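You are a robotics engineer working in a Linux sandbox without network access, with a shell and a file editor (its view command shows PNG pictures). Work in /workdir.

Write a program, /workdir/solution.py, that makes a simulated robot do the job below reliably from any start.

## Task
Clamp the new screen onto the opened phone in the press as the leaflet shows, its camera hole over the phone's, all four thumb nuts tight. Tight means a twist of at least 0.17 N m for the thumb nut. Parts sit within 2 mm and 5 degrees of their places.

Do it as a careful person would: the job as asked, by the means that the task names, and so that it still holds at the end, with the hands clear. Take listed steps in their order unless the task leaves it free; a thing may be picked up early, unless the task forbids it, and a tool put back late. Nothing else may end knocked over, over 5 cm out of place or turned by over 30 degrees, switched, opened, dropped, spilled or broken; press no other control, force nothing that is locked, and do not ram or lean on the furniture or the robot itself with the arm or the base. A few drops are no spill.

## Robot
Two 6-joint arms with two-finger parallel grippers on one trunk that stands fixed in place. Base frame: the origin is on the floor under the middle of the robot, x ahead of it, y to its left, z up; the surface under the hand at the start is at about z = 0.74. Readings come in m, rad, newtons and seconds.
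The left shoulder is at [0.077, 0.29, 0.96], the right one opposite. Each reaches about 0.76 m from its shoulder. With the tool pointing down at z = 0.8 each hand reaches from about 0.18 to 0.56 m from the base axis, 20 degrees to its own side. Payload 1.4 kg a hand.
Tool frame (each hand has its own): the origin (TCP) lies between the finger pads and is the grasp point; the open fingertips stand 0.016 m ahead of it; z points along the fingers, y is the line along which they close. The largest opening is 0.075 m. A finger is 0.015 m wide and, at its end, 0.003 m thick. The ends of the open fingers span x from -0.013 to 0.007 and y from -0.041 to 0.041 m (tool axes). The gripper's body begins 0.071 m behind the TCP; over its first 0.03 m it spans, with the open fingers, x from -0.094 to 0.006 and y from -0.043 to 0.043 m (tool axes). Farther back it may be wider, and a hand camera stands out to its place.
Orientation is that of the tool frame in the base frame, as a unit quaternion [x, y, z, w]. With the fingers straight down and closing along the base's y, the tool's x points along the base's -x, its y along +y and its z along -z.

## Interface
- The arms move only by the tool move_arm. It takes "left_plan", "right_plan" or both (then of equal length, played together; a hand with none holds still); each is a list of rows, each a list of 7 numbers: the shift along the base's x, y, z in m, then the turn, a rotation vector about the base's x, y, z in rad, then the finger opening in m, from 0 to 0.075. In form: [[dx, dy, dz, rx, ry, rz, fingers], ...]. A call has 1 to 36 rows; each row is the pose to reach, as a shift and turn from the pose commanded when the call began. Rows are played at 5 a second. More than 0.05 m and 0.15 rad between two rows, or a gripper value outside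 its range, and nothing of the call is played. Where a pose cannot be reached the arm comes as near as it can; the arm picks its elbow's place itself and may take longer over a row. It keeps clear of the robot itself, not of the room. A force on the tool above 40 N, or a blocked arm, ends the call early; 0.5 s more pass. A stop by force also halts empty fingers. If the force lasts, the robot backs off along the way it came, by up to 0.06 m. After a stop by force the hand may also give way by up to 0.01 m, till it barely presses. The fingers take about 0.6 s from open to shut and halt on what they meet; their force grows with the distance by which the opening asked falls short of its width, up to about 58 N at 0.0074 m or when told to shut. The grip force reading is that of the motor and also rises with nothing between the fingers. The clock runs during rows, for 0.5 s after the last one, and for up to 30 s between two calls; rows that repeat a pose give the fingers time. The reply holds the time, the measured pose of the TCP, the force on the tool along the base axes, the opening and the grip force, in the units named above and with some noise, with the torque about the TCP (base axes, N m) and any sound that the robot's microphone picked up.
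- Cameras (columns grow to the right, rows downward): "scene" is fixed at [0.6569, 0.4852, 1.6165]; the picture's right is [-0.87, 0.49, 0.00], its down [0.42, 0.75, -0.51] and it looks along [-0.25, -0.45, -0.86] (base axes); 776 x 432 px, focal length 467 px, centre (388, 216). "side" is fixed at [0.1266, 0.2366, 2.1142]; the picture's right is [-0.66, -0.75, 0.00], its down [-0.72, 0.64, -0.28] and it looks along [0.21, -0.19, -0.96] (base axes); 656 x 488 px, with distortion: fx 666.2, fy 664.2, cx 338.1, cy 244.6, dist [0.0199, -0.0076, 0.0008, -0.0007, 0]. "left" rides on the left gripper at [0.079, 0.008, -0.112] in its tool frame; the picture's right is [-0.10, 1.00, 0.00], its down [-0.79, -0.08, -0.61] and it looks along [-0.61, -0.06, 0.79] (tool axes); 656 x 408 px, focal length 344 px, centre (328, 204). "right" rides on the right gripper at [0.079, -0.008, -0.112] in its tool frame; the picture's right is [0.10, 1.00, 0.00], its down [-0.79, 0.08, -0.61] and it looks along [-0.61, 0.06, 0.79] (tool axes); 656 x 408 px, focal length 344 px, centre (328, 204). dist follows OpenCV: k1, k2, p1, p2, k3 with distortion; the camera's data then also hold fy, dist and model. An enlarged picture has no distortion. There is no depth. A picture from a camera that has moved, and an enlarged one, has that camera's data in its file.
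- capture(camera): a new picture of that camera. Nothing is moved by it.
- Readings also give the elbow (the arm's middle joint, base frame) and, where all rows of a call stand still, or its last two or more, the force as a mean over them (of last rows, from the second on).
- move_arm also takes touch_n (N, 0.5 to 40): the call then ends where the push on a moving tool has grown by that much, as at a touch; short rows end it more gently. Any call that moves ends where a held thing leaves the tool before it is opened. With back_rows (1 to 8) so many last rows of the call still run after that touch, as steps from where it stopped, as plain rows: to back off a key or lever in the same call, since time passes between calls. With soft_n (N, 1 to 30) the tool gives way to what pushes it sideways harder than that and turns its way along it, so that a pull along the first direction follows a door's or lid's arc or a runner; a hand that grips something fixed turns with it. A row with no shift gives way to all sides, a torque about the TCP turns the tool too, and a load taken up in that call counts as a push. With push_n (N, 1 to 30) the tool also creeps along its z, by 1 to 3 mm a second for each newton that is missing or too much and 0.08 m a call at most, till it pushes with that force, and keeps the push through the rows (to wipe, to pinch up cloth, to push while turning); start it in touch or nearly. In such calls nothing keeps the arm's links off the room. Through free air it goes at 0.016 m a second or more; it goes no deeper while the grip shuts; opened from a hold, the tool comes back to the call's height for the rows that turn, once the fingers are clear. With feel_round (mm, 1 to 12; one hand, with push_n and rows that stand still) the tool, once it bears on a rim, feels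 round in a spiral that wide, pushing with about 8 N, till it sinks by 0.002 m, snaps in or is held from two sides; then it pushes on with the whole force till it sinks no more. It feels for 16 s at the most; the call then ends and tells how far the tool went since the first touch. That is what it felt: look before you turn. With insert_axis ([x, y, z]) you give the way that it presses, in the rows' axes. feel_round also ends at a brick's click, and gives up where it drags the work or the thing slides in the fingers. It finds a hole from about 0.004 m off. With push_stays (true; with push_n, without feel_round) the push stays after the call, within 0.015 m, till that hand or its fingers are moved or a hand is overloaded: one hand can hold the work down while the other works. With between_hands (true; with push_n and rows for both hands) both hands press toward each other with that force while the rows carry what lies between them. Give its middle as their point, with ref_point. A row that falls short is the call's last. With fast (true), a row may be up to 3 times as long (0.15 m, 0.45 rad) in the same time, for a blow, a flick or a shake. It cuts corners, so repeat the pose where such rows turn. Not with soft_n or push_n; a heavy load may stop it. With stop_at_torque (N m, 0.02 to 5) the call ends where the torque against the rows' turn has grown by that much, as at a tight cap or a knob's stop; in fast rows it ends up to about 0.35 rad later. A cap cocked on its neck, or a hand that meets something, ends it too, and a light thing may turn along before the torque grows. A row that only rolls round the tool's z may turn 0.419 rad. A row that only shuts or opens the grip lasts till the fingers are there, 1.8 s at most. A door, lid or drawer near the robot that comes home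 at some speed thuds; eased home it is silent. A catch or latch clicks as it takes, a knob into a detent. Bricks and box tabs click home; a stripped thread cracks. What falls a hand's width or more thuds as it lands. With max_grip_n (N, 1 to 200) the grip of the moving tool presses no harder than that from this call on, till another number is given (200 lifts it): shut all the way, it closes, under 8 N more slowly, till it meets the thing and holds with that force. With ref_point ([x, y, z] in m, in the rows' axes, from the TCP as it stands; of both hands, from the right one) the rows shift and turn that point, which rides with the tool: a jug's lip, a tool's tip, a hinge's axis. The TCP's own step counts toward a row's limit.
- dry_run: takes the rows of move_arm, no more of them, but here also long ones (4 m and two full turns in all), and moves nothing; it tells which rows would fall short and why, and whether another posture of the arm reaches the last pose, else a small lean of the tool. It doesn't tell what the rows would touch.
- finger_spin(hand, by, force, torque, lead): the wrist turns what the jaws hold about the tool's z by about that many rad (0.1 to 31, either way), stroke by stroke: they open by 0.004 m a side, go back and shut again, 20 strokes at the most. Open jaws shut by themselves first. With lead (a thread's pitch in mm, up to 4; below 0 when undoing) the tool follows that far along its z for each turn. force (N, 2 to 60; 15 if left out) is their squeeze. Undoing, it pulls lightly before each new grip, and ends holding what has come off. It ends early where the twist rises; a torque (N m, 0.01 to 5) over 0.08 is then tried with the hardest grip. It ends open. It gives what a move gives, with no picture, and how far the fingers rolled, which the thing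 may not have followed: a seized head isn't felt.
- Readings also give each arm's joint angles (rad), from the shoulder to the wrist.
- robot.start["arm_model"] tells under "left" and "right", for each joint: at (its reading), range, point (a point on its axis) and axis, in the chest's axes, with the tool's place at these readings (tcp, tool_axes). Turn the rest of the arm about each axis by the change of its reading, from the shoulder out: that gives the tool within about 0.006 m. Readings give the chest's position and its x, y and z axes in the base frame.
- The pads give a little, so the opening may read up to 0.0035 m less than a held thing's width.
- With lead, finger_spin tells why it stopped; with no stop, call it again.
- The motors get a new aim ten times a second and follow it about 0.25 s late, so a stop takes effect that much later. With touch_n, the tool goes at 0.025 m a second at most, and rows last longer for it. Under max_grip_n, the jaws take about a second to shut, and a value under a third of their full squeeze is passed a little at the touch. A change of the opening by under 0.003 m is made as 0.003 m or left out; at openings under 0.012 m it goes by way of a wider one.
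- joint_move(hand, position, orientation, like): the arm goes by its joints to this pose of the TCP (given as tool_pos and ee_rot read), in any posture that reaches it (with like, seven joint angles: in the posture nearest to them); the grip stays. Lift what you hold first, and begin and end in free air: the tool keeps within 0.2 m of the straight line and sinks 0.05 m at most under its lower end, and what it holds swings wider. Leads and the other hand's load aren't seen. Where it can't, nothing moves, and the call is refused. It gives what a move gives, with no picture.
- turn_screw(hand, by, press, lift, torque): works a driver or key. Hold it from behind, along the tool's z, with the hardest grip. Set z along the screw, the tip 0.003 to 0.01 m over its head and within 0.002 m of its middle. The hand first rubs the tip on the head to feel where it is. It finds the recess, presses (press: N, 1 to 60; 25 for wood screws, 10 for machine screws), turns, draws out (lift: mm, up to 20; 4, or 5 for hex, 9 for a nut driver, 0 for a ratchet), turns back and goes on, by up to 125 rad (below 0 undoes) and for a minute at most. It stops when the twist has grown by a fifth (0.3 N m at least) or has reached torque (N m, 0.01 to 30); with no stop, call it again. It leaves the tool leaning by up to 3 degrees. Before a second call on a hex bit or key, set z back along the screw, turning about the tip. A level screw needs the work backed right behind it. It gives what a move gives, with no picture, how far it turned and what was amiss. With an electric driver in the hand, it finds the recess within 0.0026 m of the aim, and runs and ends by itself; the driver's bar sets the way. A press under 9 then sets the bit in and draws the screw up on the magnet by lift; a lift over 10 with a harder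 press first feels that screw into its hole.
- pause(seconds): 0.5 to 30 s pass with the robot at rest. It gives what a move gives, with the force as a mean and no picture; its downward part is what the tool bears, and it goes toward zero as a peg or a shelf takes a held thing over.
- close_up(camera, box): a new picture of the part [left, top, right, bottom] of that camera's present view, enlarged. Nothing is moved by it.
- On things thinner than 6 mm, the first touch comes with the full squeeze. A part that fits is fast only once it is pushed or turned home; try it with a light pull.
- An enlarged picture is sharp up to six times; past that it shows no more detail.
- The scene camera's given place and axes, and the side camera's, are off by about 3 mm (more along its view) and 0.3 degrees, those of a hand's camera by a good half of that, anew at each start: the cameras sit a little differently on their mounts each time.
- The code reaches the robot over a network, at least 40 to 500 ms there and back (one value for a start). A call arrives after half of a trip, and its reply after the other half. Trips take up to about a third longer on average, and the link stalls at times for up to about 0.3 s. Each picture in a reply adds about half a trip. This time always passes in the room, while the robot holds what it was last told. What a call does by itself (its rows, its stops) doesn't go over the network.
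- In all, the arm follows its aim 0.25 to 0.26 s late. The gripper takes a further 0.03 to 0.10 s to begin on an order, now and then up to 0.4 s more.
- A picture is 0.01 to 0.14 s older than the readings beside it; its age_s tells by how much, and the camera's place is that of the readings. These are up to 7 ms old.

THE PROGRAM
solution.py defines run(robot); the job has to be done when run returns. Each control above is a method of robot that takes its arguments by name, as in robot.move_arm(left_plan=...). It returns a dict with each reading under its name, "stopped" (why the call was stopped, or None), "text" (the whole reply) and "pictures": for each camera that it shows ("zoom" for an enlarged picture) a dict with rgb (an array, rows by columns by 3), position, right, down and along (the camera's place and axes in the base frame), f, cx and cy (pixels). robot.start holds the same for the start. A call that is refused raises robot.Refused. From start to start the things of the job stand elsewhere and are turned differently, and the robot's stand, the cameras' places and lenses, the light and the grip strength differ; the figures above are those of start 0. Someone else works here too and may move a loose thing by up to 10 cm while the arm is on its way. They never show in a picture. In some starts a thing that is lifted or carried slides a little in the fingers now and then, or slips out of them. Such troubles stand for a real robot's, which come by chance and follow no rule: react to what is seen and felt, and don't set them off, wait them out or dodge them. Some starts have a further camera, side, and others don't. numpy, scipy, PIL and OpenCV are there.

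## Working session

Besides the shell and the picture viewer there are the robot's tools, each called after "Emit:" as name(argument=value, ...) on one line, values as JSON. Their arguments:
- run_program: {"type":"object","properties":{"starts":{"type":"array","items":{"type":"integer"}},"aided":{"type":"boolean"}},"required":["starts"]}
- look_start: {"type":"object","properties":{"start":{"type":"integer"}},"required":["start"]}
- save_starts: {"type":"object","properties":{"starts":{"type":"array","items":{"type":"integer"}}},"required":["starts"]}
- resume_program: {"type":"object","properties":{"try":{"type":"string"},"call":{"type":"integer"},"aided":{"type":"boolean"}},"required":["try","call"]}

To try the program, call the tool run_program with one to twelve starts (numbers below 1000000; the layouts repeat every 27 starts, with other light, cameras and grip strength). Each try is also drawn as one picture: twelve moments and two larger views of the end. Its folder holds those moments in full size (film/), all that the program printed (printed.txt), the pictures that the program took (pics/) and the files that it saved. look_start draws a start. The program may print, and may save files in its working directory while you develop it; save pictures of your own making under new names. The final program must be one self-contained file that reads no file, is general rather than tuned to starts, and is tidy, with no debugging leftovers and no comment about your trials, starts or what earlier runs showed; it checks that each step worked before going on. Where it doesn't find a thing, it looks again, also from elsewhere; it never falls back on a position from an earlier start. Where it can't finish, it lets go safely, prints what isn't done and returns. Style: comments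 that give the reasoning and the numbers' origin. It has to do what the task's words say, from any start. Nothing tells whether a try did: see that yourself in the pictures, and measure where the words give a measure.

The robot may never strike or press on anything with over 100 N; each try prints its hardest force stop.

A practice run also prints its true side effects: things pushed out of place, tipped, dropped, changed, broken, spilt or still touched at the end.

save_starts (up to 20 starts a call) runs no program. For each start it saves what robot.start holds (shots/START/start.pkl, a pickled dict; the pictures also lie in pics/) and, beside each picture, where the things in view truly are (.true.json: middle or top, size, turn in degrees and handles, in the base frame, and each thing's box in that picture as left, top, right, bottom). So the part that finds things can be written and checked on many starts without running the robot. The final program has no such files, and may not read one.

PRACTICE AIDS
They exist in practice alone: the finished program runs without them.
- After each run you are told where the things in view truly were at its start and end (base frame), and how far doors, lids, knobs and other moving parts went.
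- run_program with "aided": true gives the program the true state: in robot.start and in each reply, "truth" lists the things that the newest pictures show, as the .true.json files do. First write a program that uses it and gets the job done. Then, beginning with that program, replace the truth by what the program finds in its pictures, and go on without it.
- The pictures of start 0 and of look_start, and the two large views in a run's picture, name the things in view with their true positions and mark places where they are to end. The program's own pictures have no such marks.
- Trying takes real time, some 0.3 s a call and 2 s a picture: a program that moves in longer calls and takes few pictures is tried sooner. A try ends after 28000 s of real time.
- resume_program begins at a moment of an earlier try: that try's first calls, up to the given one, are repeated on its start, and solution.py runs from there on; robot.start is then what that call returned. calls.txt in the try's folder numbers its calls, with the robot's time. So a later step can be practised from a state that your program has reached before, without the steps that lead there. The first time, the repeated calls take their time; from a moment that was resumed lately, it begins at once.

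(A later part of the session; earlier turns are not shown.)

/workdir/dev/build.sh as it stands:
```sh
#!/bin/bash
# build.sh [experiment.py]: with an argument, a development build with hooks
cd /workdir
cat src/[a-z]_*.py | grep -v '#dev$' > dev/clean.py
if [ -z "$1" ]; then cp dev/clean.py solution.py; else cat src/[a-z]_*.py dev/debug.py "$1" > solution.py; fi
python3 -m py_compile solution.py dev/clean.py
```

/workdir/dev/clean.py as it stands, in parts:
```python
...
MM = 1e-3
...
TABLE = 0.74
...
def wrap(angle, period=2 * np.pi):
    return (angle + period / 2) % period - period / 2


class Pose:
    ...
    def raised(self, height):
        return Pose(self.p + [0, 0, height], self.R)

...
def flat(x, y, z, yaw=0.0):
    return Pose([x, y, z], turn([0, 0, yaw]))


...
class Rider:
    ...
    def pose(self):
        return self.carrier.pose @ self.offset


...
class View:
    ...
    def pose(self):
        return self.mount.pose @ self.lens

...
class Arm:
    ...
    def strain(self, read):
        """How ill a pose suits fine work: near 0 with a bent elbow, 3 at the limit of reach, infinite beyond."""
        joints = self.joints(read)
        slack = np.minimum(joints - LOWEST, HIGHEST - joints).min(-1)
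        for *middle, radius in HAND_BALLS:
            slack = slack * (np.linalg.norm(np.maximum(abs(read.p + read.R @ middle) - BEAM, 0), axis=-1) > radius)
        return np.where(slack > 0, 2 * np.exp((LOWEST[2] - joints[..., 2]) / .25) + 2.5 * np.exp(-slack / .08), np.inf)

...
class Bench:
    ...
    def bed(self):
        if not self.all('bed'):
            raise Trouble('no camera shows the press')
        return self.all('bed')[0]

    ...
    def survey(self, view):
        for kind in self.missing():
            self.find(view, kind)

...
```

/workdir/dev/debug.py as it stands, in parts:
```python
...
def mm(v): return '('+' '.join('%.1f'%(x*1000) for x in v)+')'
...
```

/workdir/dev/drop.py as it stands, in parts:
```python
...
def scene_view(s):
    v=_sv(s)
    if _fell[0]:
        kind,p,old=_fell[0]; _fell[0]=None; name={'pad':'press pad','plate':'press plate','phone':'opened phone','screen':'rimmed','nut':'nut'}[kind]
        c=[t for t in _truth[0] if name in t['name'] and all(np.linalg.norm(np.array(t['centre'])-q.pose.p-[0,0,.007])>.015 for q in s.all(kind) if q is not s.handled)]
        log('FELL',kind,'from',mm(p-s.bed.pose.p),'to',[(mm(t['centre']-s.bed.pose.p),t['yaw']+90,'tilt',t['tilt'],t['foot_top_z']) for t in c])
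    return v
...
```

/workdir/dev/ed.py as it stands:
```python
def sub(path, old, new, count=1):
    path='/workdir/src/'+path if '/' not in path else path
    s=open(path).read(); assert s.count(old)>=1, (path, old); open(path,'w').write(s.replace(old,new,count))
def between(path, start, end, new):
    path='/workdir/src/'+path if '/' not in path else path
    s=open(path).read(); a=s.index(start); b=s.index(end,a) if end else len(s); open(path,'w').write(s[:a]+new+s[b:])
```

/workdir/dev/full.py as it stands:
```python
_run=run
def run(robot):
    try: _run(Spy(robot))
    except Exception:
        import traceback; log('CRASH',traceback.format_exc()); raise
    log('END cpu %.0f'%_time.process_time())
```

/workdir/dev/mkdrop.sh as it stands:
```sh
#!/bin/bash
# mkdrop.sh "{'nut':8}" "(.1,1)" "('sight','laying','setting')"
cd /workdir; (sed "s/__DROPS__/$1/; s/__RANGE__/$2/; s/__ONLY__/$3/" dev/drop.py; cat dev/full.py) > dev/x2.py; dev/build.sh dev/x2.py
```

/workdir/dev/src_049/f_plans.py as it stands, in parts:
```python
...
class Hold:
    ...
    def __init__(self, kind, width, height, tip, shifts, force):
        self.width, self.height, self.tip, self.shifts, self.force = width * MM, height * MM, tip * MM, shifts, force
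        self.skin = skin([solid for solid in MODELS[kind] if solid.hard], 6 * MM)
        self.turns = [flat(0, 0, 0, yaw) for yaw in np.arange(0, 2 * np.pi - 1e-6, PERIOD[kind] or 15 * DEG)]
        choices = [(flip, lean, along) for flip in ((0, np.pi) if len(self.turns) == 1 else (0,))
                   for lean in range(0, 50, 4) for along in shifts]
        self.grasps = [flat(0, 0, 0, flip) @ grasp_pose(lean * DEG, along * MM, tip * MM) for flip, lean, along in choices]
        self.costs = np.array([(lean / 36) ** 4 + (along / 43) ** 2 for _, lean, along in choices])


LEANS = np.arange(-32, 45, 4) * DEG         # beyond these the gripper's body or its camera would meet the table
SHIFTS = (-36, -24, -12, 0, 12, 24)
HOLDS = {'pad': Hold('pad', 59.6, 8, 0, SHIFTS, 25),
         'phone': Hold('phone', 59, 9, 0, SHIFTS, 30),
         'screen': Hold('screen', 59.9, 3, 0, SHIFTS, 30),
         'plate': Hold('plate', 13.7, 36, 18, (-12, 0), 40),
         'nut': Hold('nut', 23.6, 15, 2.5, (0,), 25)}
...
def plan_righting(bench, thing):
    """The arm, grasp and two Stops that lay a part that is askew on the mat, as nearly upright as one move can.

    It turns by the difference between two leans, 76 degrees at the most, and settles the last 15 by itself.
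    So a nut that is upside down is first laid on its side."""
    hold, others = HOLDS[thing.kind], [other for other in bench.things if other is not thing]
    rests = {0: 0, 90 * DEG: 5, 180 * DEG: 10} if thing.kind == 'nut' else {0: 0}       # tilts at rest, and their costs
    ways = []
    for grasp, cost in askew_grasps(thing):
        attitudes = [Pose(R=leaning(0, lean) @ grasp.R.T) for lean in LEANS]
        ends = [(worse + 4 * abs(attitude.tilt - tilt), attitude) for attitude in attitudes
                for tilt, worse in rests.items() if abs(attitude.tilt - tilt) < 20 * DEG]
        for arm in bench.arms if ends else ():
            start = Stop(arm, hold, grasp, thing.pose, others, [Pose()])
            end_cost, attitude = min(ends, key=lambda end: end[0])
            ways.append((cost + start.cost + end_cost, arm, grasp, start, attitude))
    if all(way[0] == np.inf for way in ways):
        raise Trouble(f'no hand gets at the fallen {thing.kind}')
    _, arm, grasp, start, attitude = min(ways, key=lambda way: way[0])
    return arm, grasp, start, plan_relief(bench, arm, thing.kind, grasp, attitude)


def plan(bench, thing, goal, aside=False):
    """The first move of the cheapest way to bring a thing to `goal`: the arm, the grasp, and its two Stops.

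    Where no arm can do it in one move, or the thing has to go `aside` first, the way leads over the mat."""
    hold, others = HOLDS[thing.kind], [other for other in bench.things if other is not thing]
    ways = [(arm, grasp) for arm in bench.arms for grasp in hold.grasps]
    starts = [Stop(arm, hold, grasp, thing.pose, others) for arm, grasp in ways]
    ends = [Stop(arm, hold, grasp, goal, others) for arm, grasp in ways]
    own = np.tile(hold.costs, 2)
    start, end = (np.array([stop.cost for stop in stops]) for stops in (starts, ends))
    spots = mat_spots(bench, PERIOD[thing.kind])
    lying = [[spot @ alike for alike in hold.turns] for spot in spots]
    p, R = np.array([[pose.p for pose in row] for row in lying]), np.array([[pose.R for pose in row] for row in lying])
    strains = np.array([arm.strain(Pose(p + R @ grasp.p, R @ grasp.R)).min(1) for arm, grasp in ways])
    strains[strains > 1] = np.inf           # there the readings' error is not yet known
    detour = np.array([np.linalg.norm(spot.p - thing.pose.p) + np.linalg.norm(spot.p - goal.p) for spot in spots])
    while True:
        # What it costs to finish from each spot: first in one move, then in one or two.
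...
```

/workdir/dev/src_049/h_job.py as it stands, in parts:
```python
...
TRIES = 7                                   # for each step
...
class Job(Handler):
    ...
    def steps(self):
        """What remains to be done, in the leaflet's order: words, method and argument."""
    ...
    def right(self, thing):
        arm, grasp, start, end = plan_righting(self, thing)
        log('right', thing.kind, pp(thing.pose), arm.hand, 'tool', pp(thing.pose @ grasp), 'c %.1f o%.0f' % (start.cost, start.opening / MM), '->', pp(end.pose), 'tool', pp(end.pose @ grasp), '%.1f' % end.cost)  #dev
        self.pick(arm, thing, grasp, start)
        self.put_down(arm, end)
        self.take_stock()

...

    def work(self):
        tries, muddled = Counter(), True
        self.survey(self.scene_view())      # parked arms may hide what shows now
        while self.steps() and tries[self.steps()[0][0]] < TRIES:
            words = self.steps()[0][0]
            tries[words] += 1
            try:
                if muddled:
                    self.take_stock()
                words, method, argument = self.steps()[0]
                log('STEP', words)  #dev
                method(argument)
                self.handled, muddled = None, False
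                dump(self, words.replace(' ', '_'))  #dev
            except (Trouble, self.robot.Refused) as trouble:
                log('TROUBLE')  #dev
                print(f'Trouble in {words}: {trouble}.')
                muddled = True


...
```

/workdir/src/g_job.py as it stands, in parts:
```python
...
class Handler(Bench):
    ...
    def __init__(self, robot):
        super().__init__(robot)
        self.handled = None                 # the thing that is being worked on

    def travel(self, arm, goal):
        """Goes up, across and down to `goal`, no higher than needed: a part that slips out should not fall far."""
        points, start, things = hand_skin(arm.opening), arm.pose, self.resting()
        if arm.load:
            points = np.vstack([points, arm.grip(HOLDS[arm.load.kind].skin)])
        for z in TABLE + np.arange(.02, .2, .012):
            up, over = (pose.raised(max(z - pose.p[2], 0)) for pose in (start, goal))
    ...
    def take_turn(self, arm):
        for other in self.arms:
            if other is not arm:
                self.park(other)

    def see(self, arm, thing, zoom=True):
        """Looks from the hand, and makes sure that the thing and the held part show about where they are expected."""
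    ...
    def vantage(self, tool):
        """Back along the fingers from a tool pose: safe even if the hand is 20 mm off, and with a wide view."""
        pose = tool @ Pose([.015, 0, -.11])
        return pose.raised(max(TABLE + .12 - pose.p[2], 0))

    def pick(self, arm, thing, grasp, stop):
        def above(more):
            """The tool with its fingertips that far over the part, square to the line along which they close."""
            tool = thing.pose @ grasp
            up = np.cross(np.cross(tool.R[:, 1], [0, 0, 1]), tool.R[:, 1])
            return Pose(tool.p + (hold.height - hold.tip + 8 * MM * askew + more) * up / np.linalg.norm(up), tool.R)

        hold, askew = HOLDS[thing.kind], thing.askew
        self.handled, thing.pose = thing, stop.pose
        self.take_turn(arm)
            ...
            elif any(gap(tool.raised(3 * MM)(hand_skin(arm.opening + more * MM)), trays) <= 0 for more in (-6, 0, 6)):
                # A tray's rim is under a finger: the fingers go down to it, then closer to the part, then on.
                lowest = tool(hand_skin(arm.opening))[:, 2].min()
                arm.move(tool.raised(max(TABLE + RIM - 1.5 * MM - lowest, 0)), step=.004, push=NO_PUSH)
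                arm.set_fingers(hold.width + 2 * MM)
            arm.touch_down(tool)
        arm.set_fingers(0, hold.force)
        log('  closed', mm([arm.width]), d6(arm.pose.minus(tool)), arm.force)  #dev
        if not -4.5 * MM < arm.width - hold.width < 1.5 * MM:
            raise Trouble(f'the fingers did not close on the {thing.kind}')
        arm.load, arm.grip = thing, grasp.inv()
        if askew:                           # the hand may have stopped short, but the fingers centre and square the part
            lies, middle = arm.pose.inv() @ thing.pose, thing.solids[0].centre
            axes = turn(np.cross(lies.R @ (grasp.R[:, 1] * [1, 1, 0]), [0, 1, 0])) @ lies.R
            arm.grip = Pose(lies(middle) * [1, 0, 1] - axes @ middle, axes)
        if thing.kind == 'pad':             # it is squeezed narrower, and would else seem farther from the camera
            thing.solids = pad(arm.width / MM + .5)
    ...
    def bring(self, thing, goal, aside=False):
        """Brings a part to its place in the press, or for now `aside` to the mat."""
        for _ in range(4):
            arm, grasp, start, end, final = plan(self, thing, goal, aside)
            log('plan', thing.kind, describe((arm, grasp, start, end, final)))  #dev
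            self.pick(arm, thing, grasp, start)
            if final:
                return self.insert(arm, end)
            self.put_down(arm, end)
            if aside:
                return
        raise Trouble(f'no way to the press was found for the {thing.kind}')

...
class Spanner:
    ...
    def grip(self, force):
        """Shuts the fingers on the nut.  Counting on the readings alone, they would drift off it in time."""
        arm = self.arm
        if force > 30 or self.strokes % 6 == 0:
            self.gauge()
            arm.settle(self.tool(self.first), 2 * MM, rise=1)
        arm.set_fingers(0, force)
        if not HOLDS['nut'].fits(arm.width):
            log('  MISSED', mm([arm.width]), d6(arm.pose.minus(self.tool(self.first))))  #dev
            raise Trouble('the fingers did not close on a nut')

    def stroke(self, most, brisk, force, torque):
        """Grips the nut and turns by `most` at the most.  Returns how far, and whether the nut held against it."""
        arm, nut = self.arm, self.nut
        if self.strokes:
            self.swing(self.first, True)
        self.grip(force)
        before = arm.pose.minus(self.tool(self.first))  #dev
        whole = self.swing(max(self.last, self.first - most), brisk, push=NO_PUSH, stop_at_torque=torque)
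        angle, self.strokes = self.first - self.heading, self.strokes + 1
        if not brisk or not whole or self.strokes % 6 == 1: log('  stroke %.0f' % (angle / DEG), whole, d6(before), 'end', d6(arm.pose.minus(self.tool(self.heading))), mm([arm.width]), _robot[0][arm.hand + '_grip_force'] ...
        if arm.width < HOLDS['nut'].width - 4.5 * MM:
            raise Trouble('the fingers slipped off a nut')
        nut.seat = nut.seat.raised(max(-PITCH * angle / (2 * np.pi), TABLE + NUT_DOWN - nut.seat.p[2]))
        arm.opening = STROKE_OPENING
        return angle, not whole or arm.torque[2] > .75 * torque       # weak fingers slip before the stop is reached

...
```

```bash
cd /workdir; python3 - <<'E'
exec(open('/workdir/dev/ed.py').read())
sub('f_plans.py','''        self.costs = np.array([(lean / 36) ** 4 + (along / 43) ** 2 for _, lean, along in choices])
''','''        self.costs = np.array([(lean / 36) ** 4 + (along / 43) ** 2 for _, lean, along in choices])

    def fits(self, opening):
        """Whether shut fingers are on the part's sides; the pads give by up to 3.5 mm."""
        return -4.5 * MM < opening - self.width < 1.5 * MM
''')
sub('g_job.py','if not -4.5 * MM < arm.width - hold.width < 1.5 * MM:','if not hold.fits(arm.width):')
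sub('g_job.py',"if arm.width < HOLDS['nut'].width - 4.5 * MM:","if not HOLDS['nut'].fits(arm.width):")
sub('g_job.py','''    def pick(self, arm, thing, grasp, stop):
''','''    def study(self, arm, thing, height):
        """Looks closely at a thing: first from a vantage, then with the fingertips at a height over the table."""
        hold, over = HOLDS['pad'], flat(*thing.pose.p[:2], TABLE + height, wrap(thing.pose.yaw, np.pi))
        grasp = min(zip(hold.grasps, hold.costs), key=lambda way: way[1] + arm.strain(over @ way[0]))[0]
        self.take_turn(arm)
        self.travel(arm, self.vantage(over @ grasp))
        self.see(arm, thing, zoom=False)
        self.travel(arm, over @ grasp)
        self.see(arm, thing)

    def pick(self, arm, thing, grasp, stop):
''')
E
sed -n '/def sight_in/,/def right/p' src/h_job.py
```

```text
    def sight_in(self, arm):
        """Learns where the hand's camera sits and how far off the readings are, at a safe height over the bed."""
        self.calibrate(arm)
        self.take_turn(arm)
        hold, over = HOLDS['pad'], self.bed.pose.raised(.045)
        grasp = min(zip(hold.grasps, hold.costs), key=lambda way: way[1] + arm.strain(over @ way[0]))[0]
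        self.travel(arm, self.vantage(over @ grasp))
        self.see(arm, self.bed, zoom=False)
        self.travel(arm, over.raised(.03) @ grasp)
        self.see(arm, self.bed)
        self.unsighted.remove(arm)

    def right(self, thing):
```

```bash
cd /workdir; python3 - <<'E'
exec(open('/workdir/dev/ed.py').read())
between('g_job.py','    def study(self, arm, thing, height):','    def pick(self','''    def study(self, arm, thing):
        """Looks at a thing from a vantage, and then from close by with the fingertips 17 mm higher than the studs."""
        hold, over = HOLDS['pad'], flat(*thing.pose.p[:2], TABLE + .045)
        grasp = min(zip(hold.grasps, hold.costs), key=lambda way: way[1] + arm.strain(over @ way[0]))[0]
        self.take_turn(arm)
        self.travel(arm, self.vantage(over @ grasp))
        self.see(arm, thing, zoom=False)
        self.travel(arm, over.raised(.03) @ grasp)
        self.see(arm, thing)

    def planned(self, planner, thing, *more):
        """A plan for a thing.  Seen from afar, it may seem to be in a tighter spot than it is."""
        try:
            return planner(self, thing, *more)
        except Trouble:
            self.study(min(self.arms, key=lambda arm: np.linalg.norm(arm.base - thing.pose.p)), thing)
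            return planner(self, thing, *more)

''')
between('h_job.py','        self.take_turn(arm)\n        hold, over = HOLDS','        self.unsighted.remove','''        self.study(arm, self.bed)
''')
sub('h_job.py','''"""Learns where the hand's camera sits and how far off the readings are, at a safe height over the bed."""''','''"""Learns where the hand's camera sits and how far off the readings are over the bed."""''')
sub('h_job.py','plan_righting(self, thing)','self.planned(plan_righting, thing)')
sub('g_job.py','final = plan(self, thing, goal, aside)','final = self.planned(plan, thing, goal, aside)')
sub('f_plans.py','''    own = np.tile(hold.costs, 2)
''','''    own = np.tile(hold.costs, 2) + bench.whims(len(ways))
''')
sub('f_plans.py','''    _, arm, grasp, start, attitude = min(ways, key=lambda way: way[0])
''','''    _, arm, grasp, start, attitude = ways[np.argmin([way[0] for way in ways] + bench.whims(len(ways)))]
''')
sub('g_job.py','''        self.handled = None                 # the thing that is being worked on
''','''        self.handled = None                 # the thing that is being worked on
        self.failures = 0                   # how often the present step has failed

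    def whims(self, count):
        """Random extra costs for that many ways, so that a step that keeps failing is tried in other ways."""
        draws = np.random.default_rng(self.failures).gumbel(size=count)
        return .1 * max(self.failures - 1, 0) * (draws.max() - draws)
''')
between('h_job.py','    def work(self):','            try:\n                if muddled','''    def work(self):
        tries, muddled = Counter(), True
        self.survey(self.scene_view())      # parked arms may hide what shows now
        while self.steps() and tries[self.steps()[0][0]] < TRIES:
            words = self.steps()[0][0]
            self.failures = tries[words]
            tries[words] += 1
''')
E
dev/build.sh dev/full.py; sed -n '/def work/,$p' src/h_job.py; cat dev/drop.py
```

```text
    def work(self):
        tries, muddled = Counter(), True
        self.survey(self.scene_view())      # parked arms may hide what shows now
        while self.steps() and tries[self.steps()[0][0]] < TRIES:
            words = self.steps()[0][0]
            self.failures = tries[words]
            tries[words] += 1
            try:
                if muddled:
                    self.take_stock()
                words, method, argument = self.steps()[0]
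                log('STEP', words)  #dev
                method(argument)
                self.handled, muddled = None, False
                dump(self, words.replace(' ', '_'))  #dev
            except (Trouble, self.robot.Refused) as trouble:
                log('TROUBLE')  #dev
                print(f'Trouble in {words}: {trouble}.')
                muddled = True


def run(robot):
    job = Job(robot)
    job.work()
    for _ in range(3):
        try:
            job.clear_hands()
            break
        except (Trouble, robot.Refused) as trouble:
            print(f'Trouble in clearing the hands: {trouble}.')
    left = [words for words, _, _ in job.steps()]
    print('Not done: ' + ', '.join(left) + '.' if left else 'The screen is clamped on and all four nuts are tight.')
# lets parts fall on purpose, to practise the recovery
DROPS=Counter(__DROPS__); _drop=[None]; _fell=[None]; _rng=np.random.default_rng()
_travel=Handler.travel
def travel(s,arm,goal):
    if arm.load and DROPS[arm.load.kind]>0 and np.linalg.norm((goal@arm.grip).p[:2]-s.bed.pose.p[:2])<.09 and np.linalg.norm(goal.p-arm.pose.p)>.06:
        DROPS[arm.load.kind]-=1; _drop[0]=(arm.pose.p[:2].copy(),np.linalg.norm((goal.p-arm.pose.p)[:2])*_rng.uniform(*__RANGE__))
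    try: _travel(s,arm,goal)
    finally: _drop[0]=None
Handler.travel=travel
_play=Arm.play
def play(s,aims,**o):
    if _drop[0] is None or np.linalg.norm(aims[-1].p[:2]-s.aim.p[:2])<.03: return _play(s,aims,**o)
    steps=[]
    for before,aim in zip([s.aim]+aims,aims):
        ch=aim.minus(before); n=int(max(np.linalg.norm(ch[:3])/.049,np.linalg.norm(ch[3:])/.147))+1
        steps+=[before.moved(ch*(k+1)/n) for k in range(n)]
    k=min([i for i,a in enumerate(steps) if np.linalg.norm(a.p[:2]-s.aim.p[:2])>_drop[0][1]]+[len(steps)-1]); _drop[0]=None
    steps=steps[:k+2]; w=min(s.width+.012,.075)
    s.note(s.robot.move_arm(**{s.hand+'_plan':[[*map(float,a.minus(s.aim)),0. if i<k else w] for i,a in enumerate(steps)]})); s.aim=steps[-1]
    s.told_opening=w; s.wait(); s.set_fingers(0); _fell[0]=(s.load.kind,(s.pose@s.grip).p,[t['centre'] for t in _truth[0]])
    raise Trouble('dropped on purpose')
Arm.play=play
_sv=Bench.scene_view
def scene_view(s):
    v=_sv(s)
    if _fell[0]:
        kind,p,old=_fell[0]; _fell[0]=None; name={'pad':'press pad','plate':'press plate','phone':'opened phone','screen':'rimmed','nut':'nut'}[kind]
        c=[t for t in _truth[0] if name in t['name'] and all(np.linalg.norm(np.array(t['centre'])-q.pose.p-[0,0,.007])>.015 for q in s.all(kind) if q is not s.handled)]
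        log('FELL',kind,'from',mm(p-s.bed.pose.p),'to',[(mm(t['centre']-s.bed.pose.p),t['yaw']+90,'tilt',t['tilt'],t['foot_top_z']) for t in c])
    return v
Bench.scene_view=scene_view
_steps=Job.steps
Job.steps=lambda s:[x for x in _steps(s) if x[0].startswith(__ONLY__)]
TRIES=12
```

```bash
cd /workdir; dev/mkdrop.sh "{'nut':3,'pad':1,'phone':1,'screen':1,'plate':1}" "(.1,.95)" "('sight','right','laying','setting on nut 1')"
```

```text
(no output)
```

Emit:
run_program(starts=[54,56,58,62,63,66], aided=true)

```text
start 54: the program ran to its end; ended at 1191 s after 1071 calls; force stops 0; side effects: none; picture: runs/050_start54/film.png
truly, at the start (base frame, m): red press pad middle [0.515, -0.193, 0.748], turned -95.0 degrees; gold opened phone middle [0.535, 0.25, 0.748], turned -84.0 degrees; white-rimmed screen middle [0.53, 0.26, 0.754], turned -175.0 degrees; clear press plate middle [0.525, -0.085, 0.762], turned -95.0 degrees; thumb nut middle [0.426, -0.033, 0.751], turned -95.0 degrees; thumb nut middle [0.421, -0.085, 0.751], turned -95.0 degrees; thumb nut middle [0.416, -0.137, 0.751], turned -95.0 degrees; thumb nut middle [0.411, -0.189, 0.751], turned -95.0 degrees; blue parts tray middle [0.497, -0.118, 0.745], turned -95.0 degrees; screen press bed middle [0.51, 0.09, 0.769], turned -90.0 degrees; blue parts tray middle [0.531, 0.296, 0.745], turned -84.0 degrees
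truly, at the end (base frame, m): red press pad middle [0.51, 0.09, 0.758], turned -90.0 degrees; gold opened phone middle [0.51, 0.09, 0.766], turned -90.0 degrees; white-rimmed screen middle [0.51, 0.09, 0.772], turned -90.0 degrees; clear press plate middle [0.268, 0.299, 0.758], turned -170.0 degrees; thumb nut middle [0.426, -0.033, 0.751], turned -95.0 degrees; thumb nut middle [0.421, -0.085, 0.751], turned -95.0 degrees; thumb nut middle [0.416, -0.137, 0.751], turned -95.0 degrees; thumb nut middle [0.411, -0.189, 0.751], turned -95.0 degrees; blue parts tray middle [0.531, 0.296, 0.745], turned -84.0 degrees
Trouble in laying in the pad: dropped on purpose.
Trouble in laying in the phone: dropped on purpose.
Trouble in laying in the phone: the left arm stopped: stopped in row 6 (left hand): the held thing left the tool; the commanded pose is now the measured one.
Trouble in laying in the screen: dropped on purpose.
Trouble in laying in the screen: the fingers did not close on the screen.
Trouble in laying in the plate: dropped on purpose.
Trouble in righting the plate: the right camera does not show the plate where it was.
Trouble in righting the plate: no hand gets at the fallen plate.
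Trouble in righting the plate: no hand gets at the fallen plate.
Trouble in righting the plate: no hand gets at the fallen plate.
Trouble in righting the plate: no hand gets at the fallen plate.
Trouble in righting the plate: no hand gets at the fallen plate.
Trouble in righting the plate: no hand gets at the fallen plate.
Trouble in righting the plate: no hand gets at the fallen plate.
Trouble in righting the plate: no hand gets at the fallen plate.
Trouble in righting the plate: no hand gets at the fallen plate.
Trouble in righting the plate: no hand gets at the fallen plate.
Trouble in righting the plate: no hand gets at the fallen plate.
Not done: righting the plate, laying in the plate, setting on nut 1.

start 56: the program ran to its end; ended at 2522 s after 1701 calls; force stops 0; side effects: none; picture: runs/050_start56/film.png
truly, at the start (base frame, m): red press pad middle [0.535, -0.342, 0.748], turned -90.0 degrees; gold opened phone middle [0.451, 0.125, 0.748], turned -96.0 degrees; white-rimmed screen middle [0.514, 0.229, 0.752], turned 155.0 degrees; clear press plate middle [0.535, -0.234, 0.762], turned -90.0 degrees; thumb nut middle [0.431, -0.192, 0.751], turned -90.0 degrees; thumb nut middle [0.431, -0.244, 0.751], turned -90.0 degrees; thumb nut middle [0.431, -0.296, 0.751], turned -90.0 degrees; thumb nut middle [0.431, -0.348, 0.751], turned -90.0 degrees; blue parts tray middle [0.51, -0.27, 0.745], turned -90.0 degrees; blue parts tray middle [0.455, 0.17, 0.745], turned -96.0 degrees; screen press bed middle [0.51, -0.06, 0.769], turned -90.0 degrees
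truly, at the end (base frame, m): red press pad middle [0.51, -0.059, 0.758], turned -90.0 degrees; gold opened phone middle [0.48, 0.022, 0.754], turned 83.0 degrees; white-rimmed screen middle [0.312, 0.009, 0.742], turned 30.0 degrees; clear press plate middle [0.535, -0.234, 0.762], turned -90.0 degrees; thumb nut middle [0.431, -0.192, 0.751], turned -90.0 degrees; thumb nut middle [0.431, -0.244, 0.751], turned -90.0 degrees; thumb nut middle [0.431, -0.296, 0.751], turned -90.0 degrees; thumb nut middle [0.431, -0.348, 0.751], turned -90.0 degrees; blue parts tray middle [0.51, -0.27, 0.745], turned -90.0 degrees; blue parts tray middle [0.457, 0.169, 0.745], turned -96.0 degrees
Trouble in laying in the pad: the right arm stopped: stopped in row 8 (right hand): the held thing left the tool; the commanded pose is now the measured one.
Trouble in laying in the pad: the right arm stopped: stopped in row 1 (right hand): the held thing left the tool; the commanded pose is now the measured one.
Trouble in laying in the pad: the right arm stopped: stopped in row 1 (right hand): the held thing left the tool; the commanded pose is now the measured one.
Trouble in laying in the pad: the pad does not go down in the press.
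Trouble in laying in the phone: dropped on purpose.
Trouble in laying in the phone: the left camera does not show the phone where it was.
Trouble in laying in the phone: the left camera does not show the phone where it was.
Trouble in laying in the phone: the left camera does not show the phone where it was.
Trouble in laying in the phone: the left camera does not show the phone where it was.
Trouble in laying in the phone: the right camera does not show the phone where it was.
Trouble in laying in the phone: the left camera does not show the phone where it was.
Trouble in laying in the phone: the left camera does not show the phone where it was.
Trouble in laying in the phone: the right camera does not show the phone where it was.
Trouble in laying in the phone: the left camera does not show the phone where it was.
Trouble in laying in the phone: the left camera does not show the phone where it was.
Trouble in laying in the phone: the left camera does not show the phone where it was.
Not done: laying in the phone, laying in the screen, laying in the plate, setting on nut 1.

start 58: the program ran to its end; ended at 1110 s after 822 calls; force stops 0; side effects: none; picture: runs/050_start58/film.png
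truly, at the start (base frame, m): red press pad middle [0.526, -0.24, 0.748], turned -84.0 degrees; gold opened phone middle [0.477, 0.195, 0.748], turned -93.0 degrees; white-rimmed screen middle [0.446, 0.247, 0.754], turned -159.0 degrees; clear press plate middle [0.514, -0.133, 0.762], turned -84.0 degrees; thumb nut middle [0.407, -0.102, 0.751], turned -84.0 degrees; thumb nut middle [0.412, -0.154, 0.751], turned -84.0 degrees; thumb nut middle [0.418, -0.206, 0.751], turned -84.0 degrees; thumb nut middle [0.423, -0.257, 0.751], turned -84.0 degrees; screen press bed middle [0.51, 0.04, 0.769], turned -90.0 degrees; blue parts tray middle [0.479, 0.241, 0.745], turned -93.0 degrees; blue parts tray middle [0.494, -0.171, 0.745], turned -84.0 degrees
truly, at the end (base frame, m): red press pad middle [0.51, 0.04, 0.758], turned -90.0 degrees; gold opened phone middle [0.51, 0.04, 0.766], turned -90.0 degrees; white-rimmed screen middle [0.51, 0.04, 0.772], turned -90.0 degrees; clear press plate middle [0.271, -0.301, 0.758], turned -10.0 degrees; thumb nut middle [0.407, -0.102, 0.751], turned -84.0 degrees; thumb nut middle [0.412, -0.154, 0.751], turned -84.0 degrees; thumb nut middle [0.418, -0.206, 0.751], turned -84.0 degrees; thumb nut middle [0.423, -0.257, 0.751], turned -84.0 degrees; blue parts tray middle [0.479, 0.241, 0.745], turned -93.0 degrees
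Trouble in laying in the pad: dropped on purpose.
Trouble in laying in the phone: dropped on purpose.
Trouble in righting the phone: the right arm stopped: stopped in row 5 (right hand): the held thing left the tool; the commanded pose is now the measured one.
Trouble in laying in the screen: dropped on purpose.
Trouble in laying in the plate: dropped on purpose.
Trouble in laying in the plate: the right camera does not show the plate where it was.
Trouble in laying in the plate: the right camera does not show the plate where it was.
Trouble in laying in the plate: the right camera does not show the plate where it was.
Trouble in laying in the plate: the right camera does not show the plate where it was.
Trouble in laying in the plate: the right camera does not show the plate where it was.
Trouble in laying in the plate: the right camera does not show the plate where it was.
Trouble in laying in the plate: the right camera does not show the plate where it was.
Trouble in laying in the plate: the right camera does not show the plate where it was.
Trouble in laying in the plate: the right camera does not show the plate where it was.
Trouble in laying in the plate: the right camera does not show the plate where it was.
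Not done: laying in the plate, setting on nut 1.

start 62: the program ran to its end; ended at 1249 s after 1047 calls; force stops 0; side effects: none; picture: runs/050_start62/film.png
truly, at the start (base frame, m): red press pad middle [0.594, -0.198, 0.748], turned -81.0 degrees; gold opened phone middle [0.556, 0.295, 0.748], turned -85.0 degrees; white-rimmed screen middle [0.587, 0.273, 0.754], turned -51.0 degrees; clear press plate middle [0.577, -0.091, 0.762], turned -81.0 degrees; thumb nut middle [0.468, -0.066, 0.751], turned -81.0 degrees; thumb nut middle [0.476, -0.117, 0.751], turned -81.0 degrees; thumb nut middle [0.484, -0.169, 0.751], turned -81.0 degrees; thumb nut middle [0.492, -0.22, 0.751], turned -81.0 degrees; blue parts tray middle [0.558, -0.131, 0.745], turned -81.0 degrees; screen press bed middle [0.56, 0.09, 0.769], turned -90.0 degrees; blue parts tray middle [0.552, 0.341, 0.745], turned -85.0 degrees
truly, at the end (base frame, m): red press pad middle [0.56, 0.09, 0.758], turned 90.0 degrees; gold opened phone middle [0.56, 0.09, 0.766], turned -90.0 degrees; white-rimmed screen middle [0.56, 0.09, 0.772], turned -90.0 degrees; clear press plate middle [0.559, 0.09, 0.792], turned 90.0 degrees; thumb nut middle [0.28, -0.179, 0.747], turned 77.0 degrees; thumb nut middle [0.602, 0.14, 0.799], turned -56.0 degrees; thumb nut middle [0.484, -0.168, 0.751], turned -81.0 degrees; thumb nut middle [0.492, -0.22, 0.751], turned -81.0 degrees; blue parts tray middle [0.552, 0.341, 0.745], turned -85.0 degrees
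Trouble in laying in the pad: dropped on purpose.
Trouble in laying in the pad: the pad does not go down in the press.
Trouble in laying in the phone: dropped on purpose.
Trouble in laying in the screen: dropped on purpose.
Trouble in laying in the screen: the screen does not go down in the press.
Trouble in laying in the plate: dropped on purpose.
Trouble in setting on nut 1: dropped on purpose.
Trouble in setting on nut 1: dropped on purpose.
Trouble in setting on nut 1: dropped on purpose.
The screen is clamped on and all four nuts are tight.

start 63: the program ran to its end; ended at 2618 s after 1440 calls; force stops 0; side effects: none; picture: runs/050_start63/film.png
truly, at the start (base frame, m): red press pad middle [0.568, -0.282, 0.748], turned -91.0 degrees; gold opened phone middle [0.588, 0.173, 0.748], turned -90.0 degrees; white-rimmed screen middle [0.567, 0.257, 0.753], turned -135.0 degrees; clear press plate middle [0.57, -0.174, 0.762], turned -91.0 degrees; thumb nut middle [0.466, -0.13, 0.751], turned -91.0 degrees; thumb nut middle [0.466, -0.182, 0.751], turned -91.0 degrees; thumb nut middle [0.465, -0.234, 0.751], turned -91.0 degrees; thumb nut middle [0.464, -0.286, 0.751], turned -91.0 degrees; blue parts tray middle [0.544, -0.209, 0.745], turned -91.0 degrees; screen press bed middle [0.56, -0.01, 0.769], turned -90.0 degrees; blue parts tray middle [0.588, 0.219, 0.745], turned -90.0 degrees
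truly, at the end (base frame, m): red press pad middle [0.56, -0.01, 0.758], turned -90.0 degrees; gold opened phone middle [0.58, 0.089, 0.751], turned 91.0 degrees; white-rimmed screen middle [0.36, 0.06, 0.742], turned -50.0 degrees; clear press plate middle [0.569, -0.175, 0.762], turned -90.0 degrees; thumb nut middle [0.466, -0.13, 0.751], turned -91.0 degrees; thumb nut middle [0.466, -0.182, 0.751], turned -91.0 degrees; thumb nut middle [0.465, -0.234, 0.751], turned -91.0 degrees; thumb nut middle [0.464, -0.286, 0.751], turned -91.0 degrees
Trouble in laying in the pad: dropped on purpose.
Trouble in righting the pad: the pad does not show in the fingers.
Trouble in laying in the phone: dropped on purpose.
Trouble in laying in the phone: the left camera does not show the phone where it was.
Trouble in laying in the phone: the left camera does not show the phone where it was.
Trouble in laying in the phone: the left camera does not show the phone where it was.
Trouble in laying in the phone: the left camera does not show the phone where it was.
Trouble in laying in the phone: the left camera does not show the phone where it was.
Trouble in laying in the phone: the left camera does not show the phone where it was.
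Trouble in laying in the phone: the left camera does not show the phone where it was.
Trouble in laying in the phone: the left camera does not show the phone where it was.
Trouble in laying in the phone: the left camera does not show the phone where it was.
Trouble in laying in the phone: the left camera does not show the phone where it was.
Trouble in laying in the phone: the left camera does not show the phone where it was.
Not done: laying in the phone, laying in the screen, laying in the plate, setting on nut 1.

start 66: the program ran to its end; ended at 1185 s after 971 calls; force stops 0; side effects: none; picture: runs/050_start66/film.png
truly, at the start (base frame, m): red press pad middle [0.568, -0.245, 0.748], turned -97.0 degrees; gold opened phone middle [0.53, 0.232, 0.748], turned -116.0 degrees; white-rimmed screen middle [0.582, 0.29, 0.753], turned -10.0 degrees; clear press plate middle [0.581, -0.137, 0.762], turned -97.0 degrees; thumb nut middle [0.483, -0.083, 0.751], turned -97.0 degrees; thumb nut middle [0.476, -0.135, 0.751], turned -97.0 degrees; thumb nut middle [0.47, -0.187, 0.751], turned -97.0 degrees; thumb nut middle [0.464, -0.238, 0.751], turned -97.0 degrees; blue parts tray middle [0.552, -0.17, 0.745], turned -97.0 degrees; screen press bed middle [0.56, 0.04, 0.769], turned -90.0 degrees; blue parts tray middle [0.55, 0.273, 0.745], turned -116.0 degrees
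truly, at the end (base frame, m): red press pad middle [0.56, 0.04, 0.758], turned -90.0 degrees; gold opened phone middle [0.56, 0.04, 0.766], turned -90.0 degrees; white-rimmed screen middle [0.56, 0.04, 0.772], turned -90.0 degrees; clear press plate middle [0.56, 0.04, 0.792], turned -90.0 degrees; thumb nut middle [0.276, -0.234, 0.747], turned 87.0 degrees; thumb nut middle [0.356, 0.305, 0.747], turned -125.0 degrees; thumb nut middle [0.284, 0.298, 0.747], turned 57.0 degrees; thumb nut middle [0.602, 0.09, 0.799], turned -65.0 degrees
Trouble in laying in the pad: dropped on purpose.
Trouble in laying in the phone: dropped on purpose.
Trouble in laying in the screen: dropped on purpose.
Trouble in laying in the screen: the left arm stopped: stopped in row 7 (left hand): the held thing left the tool; the commanded pose is now the measured one.
Trouble in laying in the plate: dropped on purpose.
Trouble in setting on nut 1: dropped on purpose.
Trouble in righting the nut: the right arm stopped: stopped in row 1 (right hand): the held thing left the tool; the commanded pose is now the measured one.
Trouble in setting on nut 1: dropped on purpose.
Trouble in setting on nut 1: dropped on purpose.
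The screen is clamped on and all four nuts are tight.
```

```bash
cd /workdir; grep -h "FELL" runs/050_*/log.txt | cut -c1-200; echo; awk '/FELL plate/{f=1} f' runs/050_start54/log.txt | grep -v "  rub\|  gauge" | cut -c1-250 | head -60
```

```text
[ 168| 86|  91s] FELL pad from (24.2 -73.2 88.7) to [('(24.0 -128.6 20.0)', -2.0, 'tilt', 0, [0.756, 0.764])]
[ 446|227| 253s] FELL phone from (23.2 75.2 90.4) to [('(22.0 117.4 12.0)', 6.0, 'tilt', 8, [0.744, 0.761])]
[ 662|359| 395s] FELL screen from (-67.1 26.6 73.7) to [('(-128.1 51.4 9.0)', 42.0, 'tilt', 15, [0.74, 0.758])]
[ 950|502| 567s] FELL plate from (4.4 3.3 91.7) to [('(2.9 -24.6 68.0)', 0.0, 'tilt', 20, [0.77, 0.846])]
[ 847|439| 477s] FELL phone from (-2.6 51.0 89.5) to [('(-27.9 85.2 14.0)', 173.0, 'tilt', 164, [0.74, 0.768])]
[ 143| 69|  93s] FELL pad from (31.1 -96.3 86.4) to [('(38.5 -158.7 37.0)', -12.0, 'tilt', 39, [0.755, 0.799])]
[ 486|239| 320s] FELL phone from (8.6 -5.1 90.0) to [('(7.4 30.2 48.0)', 0.0, 'tilt', 52, [0.761, 0.814])]
[ 730|367| 496s] FELL screen from (-108.7 78.2 86.4) to [('(-139.6 96.2 10.0)', -76.0, 'tilt', 17, [0.74, 0.76])]
[ 980|493| 667s] FELL plate from (7.0 -31.0 85.6) to [('(6.5 -109.8 46.0)', 0.0, 'tilt', 28, [0.74, 0.831])]
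[ 201| 95| 129s] FELL pad from (-93.8 -62.4 75.4) to [('(-128.0 -70.1 10.0)', 132.0, 'tilt', 5, [0.74, 0.76])]
[ 706|369| 434s] FELL phone from (9.4 55.5 89.0) to [('(-19.0 124.8 12.0)', 3.0, 'tilt', 15, [0.74, 0.765])]
[ 878|463| 540s] FELL screen from (-67.5 29.7 74.9) to [('(-119.9 54.8 11.0)', 19.0, 'tilt', 8, [0.74, 0.762])]
[1423|722| 853s] FELL plate from (-93.8 -23.8 82.8) to [('(-128.0 -19.2 35.0)', 131.0, 'tilt', 13, [0.736, 0.813])]
[1606|820| 962s] FELL nut from (-23.2 -120.7 86.9) to [('(-58.1 -165.2 11.0)', 14.0, 'tilt', 0, [0.744, 0.759])]
[1674|855|1009s] FELL nut from (29.7 0.2 87.5) to [('(3.0 -51.1 53.0)', 23.0, 'tilt', 0, [0.786, 0.801])]
[1736|887|1054s] FELL nut from (-21.4 -72.0 86.9) to [('(-59.0 -159.1 11.0)', 179.0, 'tilt', 180, [0.744, 0.759])]
[ 150| 70| 100s] FELL pad from (26.3 -125.5 89.1) to [('(20.2 -189.1 34.0)', -1.0, 'tilt', 30, [0.755, 0.793])]
[ 506|242| 348s] FELL phone from (16.6 5.1 94.2) to [('(18.2 97.9 11.0)', 181.0, 'tilt', 166, [0.74, 0.763])]
[ 149| 75|  88s] FELL pad from (24.1 -73.7 89.9) to [('(15.7 -127.7 20.0)', 5.0, 'tilt', 0, [0.756, 0.764])]
[ 455|234| 284s] FELL phone from (5.9 54.2 91.0) to [('(-28.3 115.3 15.0)', -13.0, 'tilt', 15, [0.739, 0.771])]
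[ 685|371| 444s] FELL screen from (-124.7 -0.5 76.4) to [('(-163.3 16.3 2.0)', 267.0, 'tilt', 0, [0.74, 0.743])]
[ 912|487| 592s] FELL plate from (7.1 -14.3 86.9) to [('(-2.3 -138.7 23.0)', 0.0, 'tilt', 3, [0.742, 0.784])]
[1078|584| 704s] FELL nut from (7.9 -15.0 87.4) to [('(-37.3 -75.7 13.0)', 182.0, 'tilt', 148, [0.739, 0.766])]
[1320|698| 850s] FELL nut from (37.3 21.9 86.6) to [('(18.7 -19.8 58.0)', 102.0, 'tilt', 90, [0.785, 0.811])]
[1573|827|1007s] FELL nut from (35.7 25.2 89.5) to [('(16.7 -40.8 53.0)', 194.0, 'tilt', 180, [0.786, 0.801])]

[ 950|502| 567s] FELL plate from (4.4 3.3 91.7) to [('(2.9 -24.6 68.0)', 0.0, 'tilt', 20, [0.77, 0.846])]
[ 956|506| 567s] find scene bed 0.92/1.47s 0.00/0.00s 0.00/0.00s 0.39/0.61s (511.1 92.6 0.0)y0.1 t0.0
[ 962|510| 567s] find scene parts tray 0.66/1.03s 0.66/1.02s 0.75/1.20s 0.75/1.18s
[ 968|514| 567s] find scene phone tray 0.97/1.46s (0.75/1.20s) 0.46/0.75s 0.47/0.74s 0.97/1.49s (0.75/1.22s) (531.1 297.3 -0.0)y-173.9 t0.0
[ 979|518| 567s] find scene plate 0.88/1.04l 0.98/1.47l 0.71/0.93f 0.83/1.12p (514.8 63.3 50.4)y-179.8 t20.3
[ 984|523| 567s] find scene nut 0.94/1.69s 0.95/1.68s 0.94/1.68s 0.79/1.38s 0.49/0.66s (416.4 -138.4 0.1)y-0.2 t0.0 (421.0 -86.5 0.0)y-0.4 t0.0 (411.4 -190.1 0.1)y-0.4 t0.0 (425.8 -34.6 0.0)y-0.1 t0.0
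[ 984|523| 567s] stock plate (514.8 63.3 50.4)y-179.8 t20.3 nut (416.4 -138.4 0.1)y-0.2 t0.0 nut (421.0 -86.5 0.0)y-0.4 t0.0 nut (411.4 -190.1 0.1)y-0.4 t0.0 nut (425.8 -34.6 0.0)y-0.1 t0.0
[ 984|523| 567s] ERRORS bed 1,3,0 | pad 0,0,0 | pho 0,0,0 | scr 0,0,0 | pho -1,-1,0 | pla -0,-1,0 | nut -1,-4,0 | nut -1,-4,-0 | nut -1,-4,-0 | nut -1,-4,-0 | !!par -34,-414,-12 missing []
[ 984|523| 567s] STEP righting the plate
[ 985|523| 567s] right plate (514.8 63.3 50.4)y-179.8 t20.3 left tool (511.3 74.6 83.1)y-174.0 t154.5 c 0.1 o26 -> (271.1 300.0 4.4)y100.0 t4.1 tool (272.1 303.7 39.0)y100.0 t160.0 0.0
[ 993|526| 584s] look l  all 0.89/0.63 surp (-0.2 -0.3 -0.4)(-0.2 0.1 -0.0) err (-0.1 2.8 -0.9)(-0.0 -0.4 0.9) scree:0.97 bed:0.93 phone:0.89 *plate:0.96 parts:0.65  2.2s
[ 997|529| 587s] look l  all 0.95/0.65 surp (0.2 0.0 0.5)(0.1 0.1 -0.0) err (0.2 3.1 -0.7)(0.2 -0.2 0.9) scree:0.98 bed:0.94 phone:0.74 *plate:0.98 parts:0.50  2.3s
[1002|534| 592s] look l  all 0.95/0.65 surp (-0.1 0.0 0.1)(-0.1 -0.0 -0.0) err (0.2 3.2 -0.6)(0.2 -0.3 0.9) scree:0.98 bed:0.96 phone:0.80 *plate:0.98 parts:0.50  2.4s
[1002|534| 592s]   over (0.0 -0.3 0.8)(0.1 0.1 -0.1)
[1015|540| 600s]   closed (13.8) (-3.9 2.1 -4.6)(0.6 0.9 0.2) [-1.3  0.4  2.7]
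[1020|543| 603s] look l  all 0.92/0.61 surp (-0.1 0.4 -0.8)(0.1 0.1 0.1) err (0.2 3.7 -1.2)(0.3 -0.2 1.0) scree:0.98 bed:0.93 phone:0.89 parts:0.45 LOAD 0.96/0.60 (-0.3 -0.2 -1.3)(0.7 0.1 0.1) 2.7s
[1020|543| 603s]   grip (3.7 -0.5 -5.1)(3.4 -0.7 0.3)
[1035|548| 612s] look l  all 0.82/0.50 surp (-1.5 0.3 -0.6)(-0.1 -0.5 0.4) err (-0.1 3.0 -1.0)(-0.1 -0.7 1.1) phone:0.11 scree:0.33 bed:0.70 phone:0.88 LOAD 0.95/0.61 (-0.2 -0.1 0.1)(0.2 -0.2 0.1) 3.0s
[1056|559| 628s] find scene bed 0.93/1.58s (511.1 92.6 0.0)y0.1 t0.0
[1063|563| 628s] find scene parts tray 0.98/1.40s (0.75/1.10s) 0.98/1.37s (0.75/1.10s) 0.75/1.19s 0.75/1.20s (498.3 -116.5 -0.1)y174.8 t0.0
[1069|567| 628s] find scene phone tray 0.97/1.45s (0.75/1.21s) 0.75/1.11s (0.98/1.36s) 0.75/1.03s 0.97/1.50s (0.75/1.22s) (531.1 297.3 -0.0)y-173.9 t0.0
[1079|571| 628s] find scene plate 0.69/0.91l 0.85/1.02l 0.83/1.13p 0.49/0.70l
[1085|575| 628s] find scene nut 0.95/1.68s 0.94/1.70s 0.95/1.69s 0.94/1.68s (422.5 -82.5 4.0)y-0.4 t0.0 (417.8 -134.1 4.0)y-0.4 t0.0 (427.2 -30.8 4.0)y-0.7 t0.0 (412.9 -185.6 3.9)y-0.5 t0.0
[1085|575| 628s] scout ['plate']
[1091|578| 641s] look l  all 0.96/0.64 surp (0.2 -0.5 -0.7)(0.0 -0.2 0.1) err (0.8 1.7 -0.7)(0.2 -1.0 1.0) phone:0.06 scree:0.84 bed:0.94 phone:0.92 nut:0.82 nut:0.84  2.6s
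[1104|583| 641s] find scene plate 0.63/0.81f 0.40/0.70f 0.83/1.12p 0.48/0.73p
[1114|588| 641s] find left plate 0.67/0.83l 0.00/0.05p 0.00/0.00f 0.00/0.00f
[1114|588| 641s] scout ['plate']
[1123|592| 656s] look r  all 0.97/0.74 surp (-1.2 1.5 4.1)(1.9 -0.2 -0.3) err (0.1 -3.7 -2.3)(-0.6 1.3 3.1) parts:0.93 nut:0.85 nut:0.85 nut:0.84 nut:0.75  2.3s
[1136|597| 656s] find scene plate 0.67/0.89f 0.84/1.13p 0.87/1.04l 0.48/0.74p
[1149|602| 656s] find right plate 0.37/0.64f 0.84/1.03l 0.84/1.00l 0.46/0.77l
[1149|602| 656s] scout ['plate']
[1160|606| 674s] look l  all 0.96/0.66 surp (-1.9 -0.7 -0.1)(0.2 -0.4 -0.1) err (-1.5 1.2 0.2)(0.3 -1.1 0.9) phone:0.20 scree:0.90 bed:0.92 phone:0.94  2.6s
[1175|611| 674s] find scene plate 0.66/0.87f 0.89/1.06l 0.84/1.14p 0.66/0.89p
[1188|616| 674s] find left plate 0.33/0.48l 0.68/0.91p 0.74/0.92l 0.54/0.74f
[1188|616| 674s] scout ['plate']
[1198|620| 693s] look r  all 0.98/0.76 surp (-3.0 1.6 3.7)(0.0 -0.1 -0.4) err (-1.7 -2.0 -1.1)(-0.8 1.4 3.0) parts:0.95 nut:0.85 nut:0.85 nut:0.85 nut:0.86  2.4s
[1212|625| 693s] find scene plate 0.65/0.86f 0.40/0.69f 0.00/0.14l 0.84/1.14p
[1225|630| 693s] find right plate 0.87/1.17l 0.85/1.07p 0.71/1.15l 0.78/0.89p
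[1225|630| 693s] scout ['plate']
[1235|634| 711s] look l  all 0.90/0.70 surp (-0.6 -0.4 0.5)(0.2 -0.1 -0.1) err (0.6 2.3 -0.0)(0.4 -0.9 0.8) scree:0.97 bed:0.94 phone:0.84 nut:0.77  2.2s
[1248|639| 711s] find scene plate 0.64/0.86f 0.38/0.68f 0.49/0.73p 0.82/1.12p
[1262|644| 711s] find left plate 0.74/1.06p 0.48/0.71l 0.80/1.05l 0.25/0.44l
[1262|644| 711s] scout ['plate']
[1272|648| 730s] look r  all 0.96/0.75 surp (-0.5 0.5 0.6)(0.6 0.2 -0.1) err (1.1 -4.3 -2.8)(-0.8 1.0 3.2) parts:0.92 nut:0.82 nut:0.86  2.6s
[1286|653| 730s] find scene plate 0.67/0.88f 0.85/1.02l 0.48/0.75p 0.82/1.12p
[1299|658| 730s] find right plate 0.86/1.08p 0.79/1.04f 0.84/1.03f 0.67/0.82l
[1299|658| 730s] stock nut (422.2 -82.8 4.0)y-0.4 t0.0 nut (417.6 -134.7 4.0)y-0.4 t0.0 nut (426.9 -30.7 4.0)y-0.7 t0.0 nut (413.2 -186.8 3.9)y-0.5 t0.0 plate (691.8 -31.1 0.1)y4.4 t20.7
[1299|658| 730s] ERRORS bed 1,3,0 | pad 0,-0,0 | pho 0,-0,0 | scr 0,0,0 | par 1,0,0 | pho 1,2,-0 | nut 0,-0,0 | nut 1,-0,-0 | nut -0,-0,0 | nut 1,-0,0 | !!pla 429,-334,84 missing []
[1299|658| 730s] DUMP righting_the_plate
[1299|658| 730s] STEP righting the plate
[1305|661| 744s] look r  all 0.91/0.61 surp (0.4 0.5 -1.9)(0.0 -0.0 0.2) err (3.0 -4.3 -10.6)(-4.1 2.0 2.0) scree:0.94 bed:0.88 parts:0.83 *plate:0.73  2.5s
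[1310|664| 747s] look r  all 0.65/0.40 surp (0.2 0.4 -0.1)(0.0 -0.0 -0.0) err (3.4 -4.4 -12.0)(-4.1 1.9 2.0) *plate:0.65  2.6s
[1310|664| 747s] right plate (690.4 -36.0 0.2)y8.7 t17.8 right tool (679.3 -41.3 36.2)y-178.3 t135.7 c 2.2 o26 -> (311.1 60.0 20.2)y80.4 t16.6 tool (309.6 48.4 56.4)y-100.0 t136.0 0.0
[1315|667| 750s] look r  all 0.57/0.31 surp (-0.1 0.0 0.1)(0.0 -0.0 0.1) err (2.7 -3.0 -10.6)(-3.6 1.5 2.3) *plate:0.57  2.4s
[1321|669| 752s] look r W all 0.60/0.36 surp (-1.2 -0.2 0.2)(0.0 0.2 0.0) err (1.5 -3.2 -10.4)(-3.6 1.7 2.3) *plate:0.60  6.1s
[1326|672| 755s] look r  all 0.41/0.09 surp (-0.0 -0.0 0.1)(-0.0 -0.0 -0.0) err (2.7 -4.5 -10.2)(-3.8 1.4 2.1) *plate:0.41  2.3s
[1328|674| 757s] look r W all 0.32/0.04 surp (2.3 0.7 1.3)(0.1 -0.8 -0.1) err (5.0 -3.8 -8.8)(-3.7 0.6 1.9) *plate:0.32  2.9s
[1328|674| 757s] TROUBLE
[1328|674| 757s] PRINT Trouble in righting the plate: the right camera does not show the plate where it was.
```

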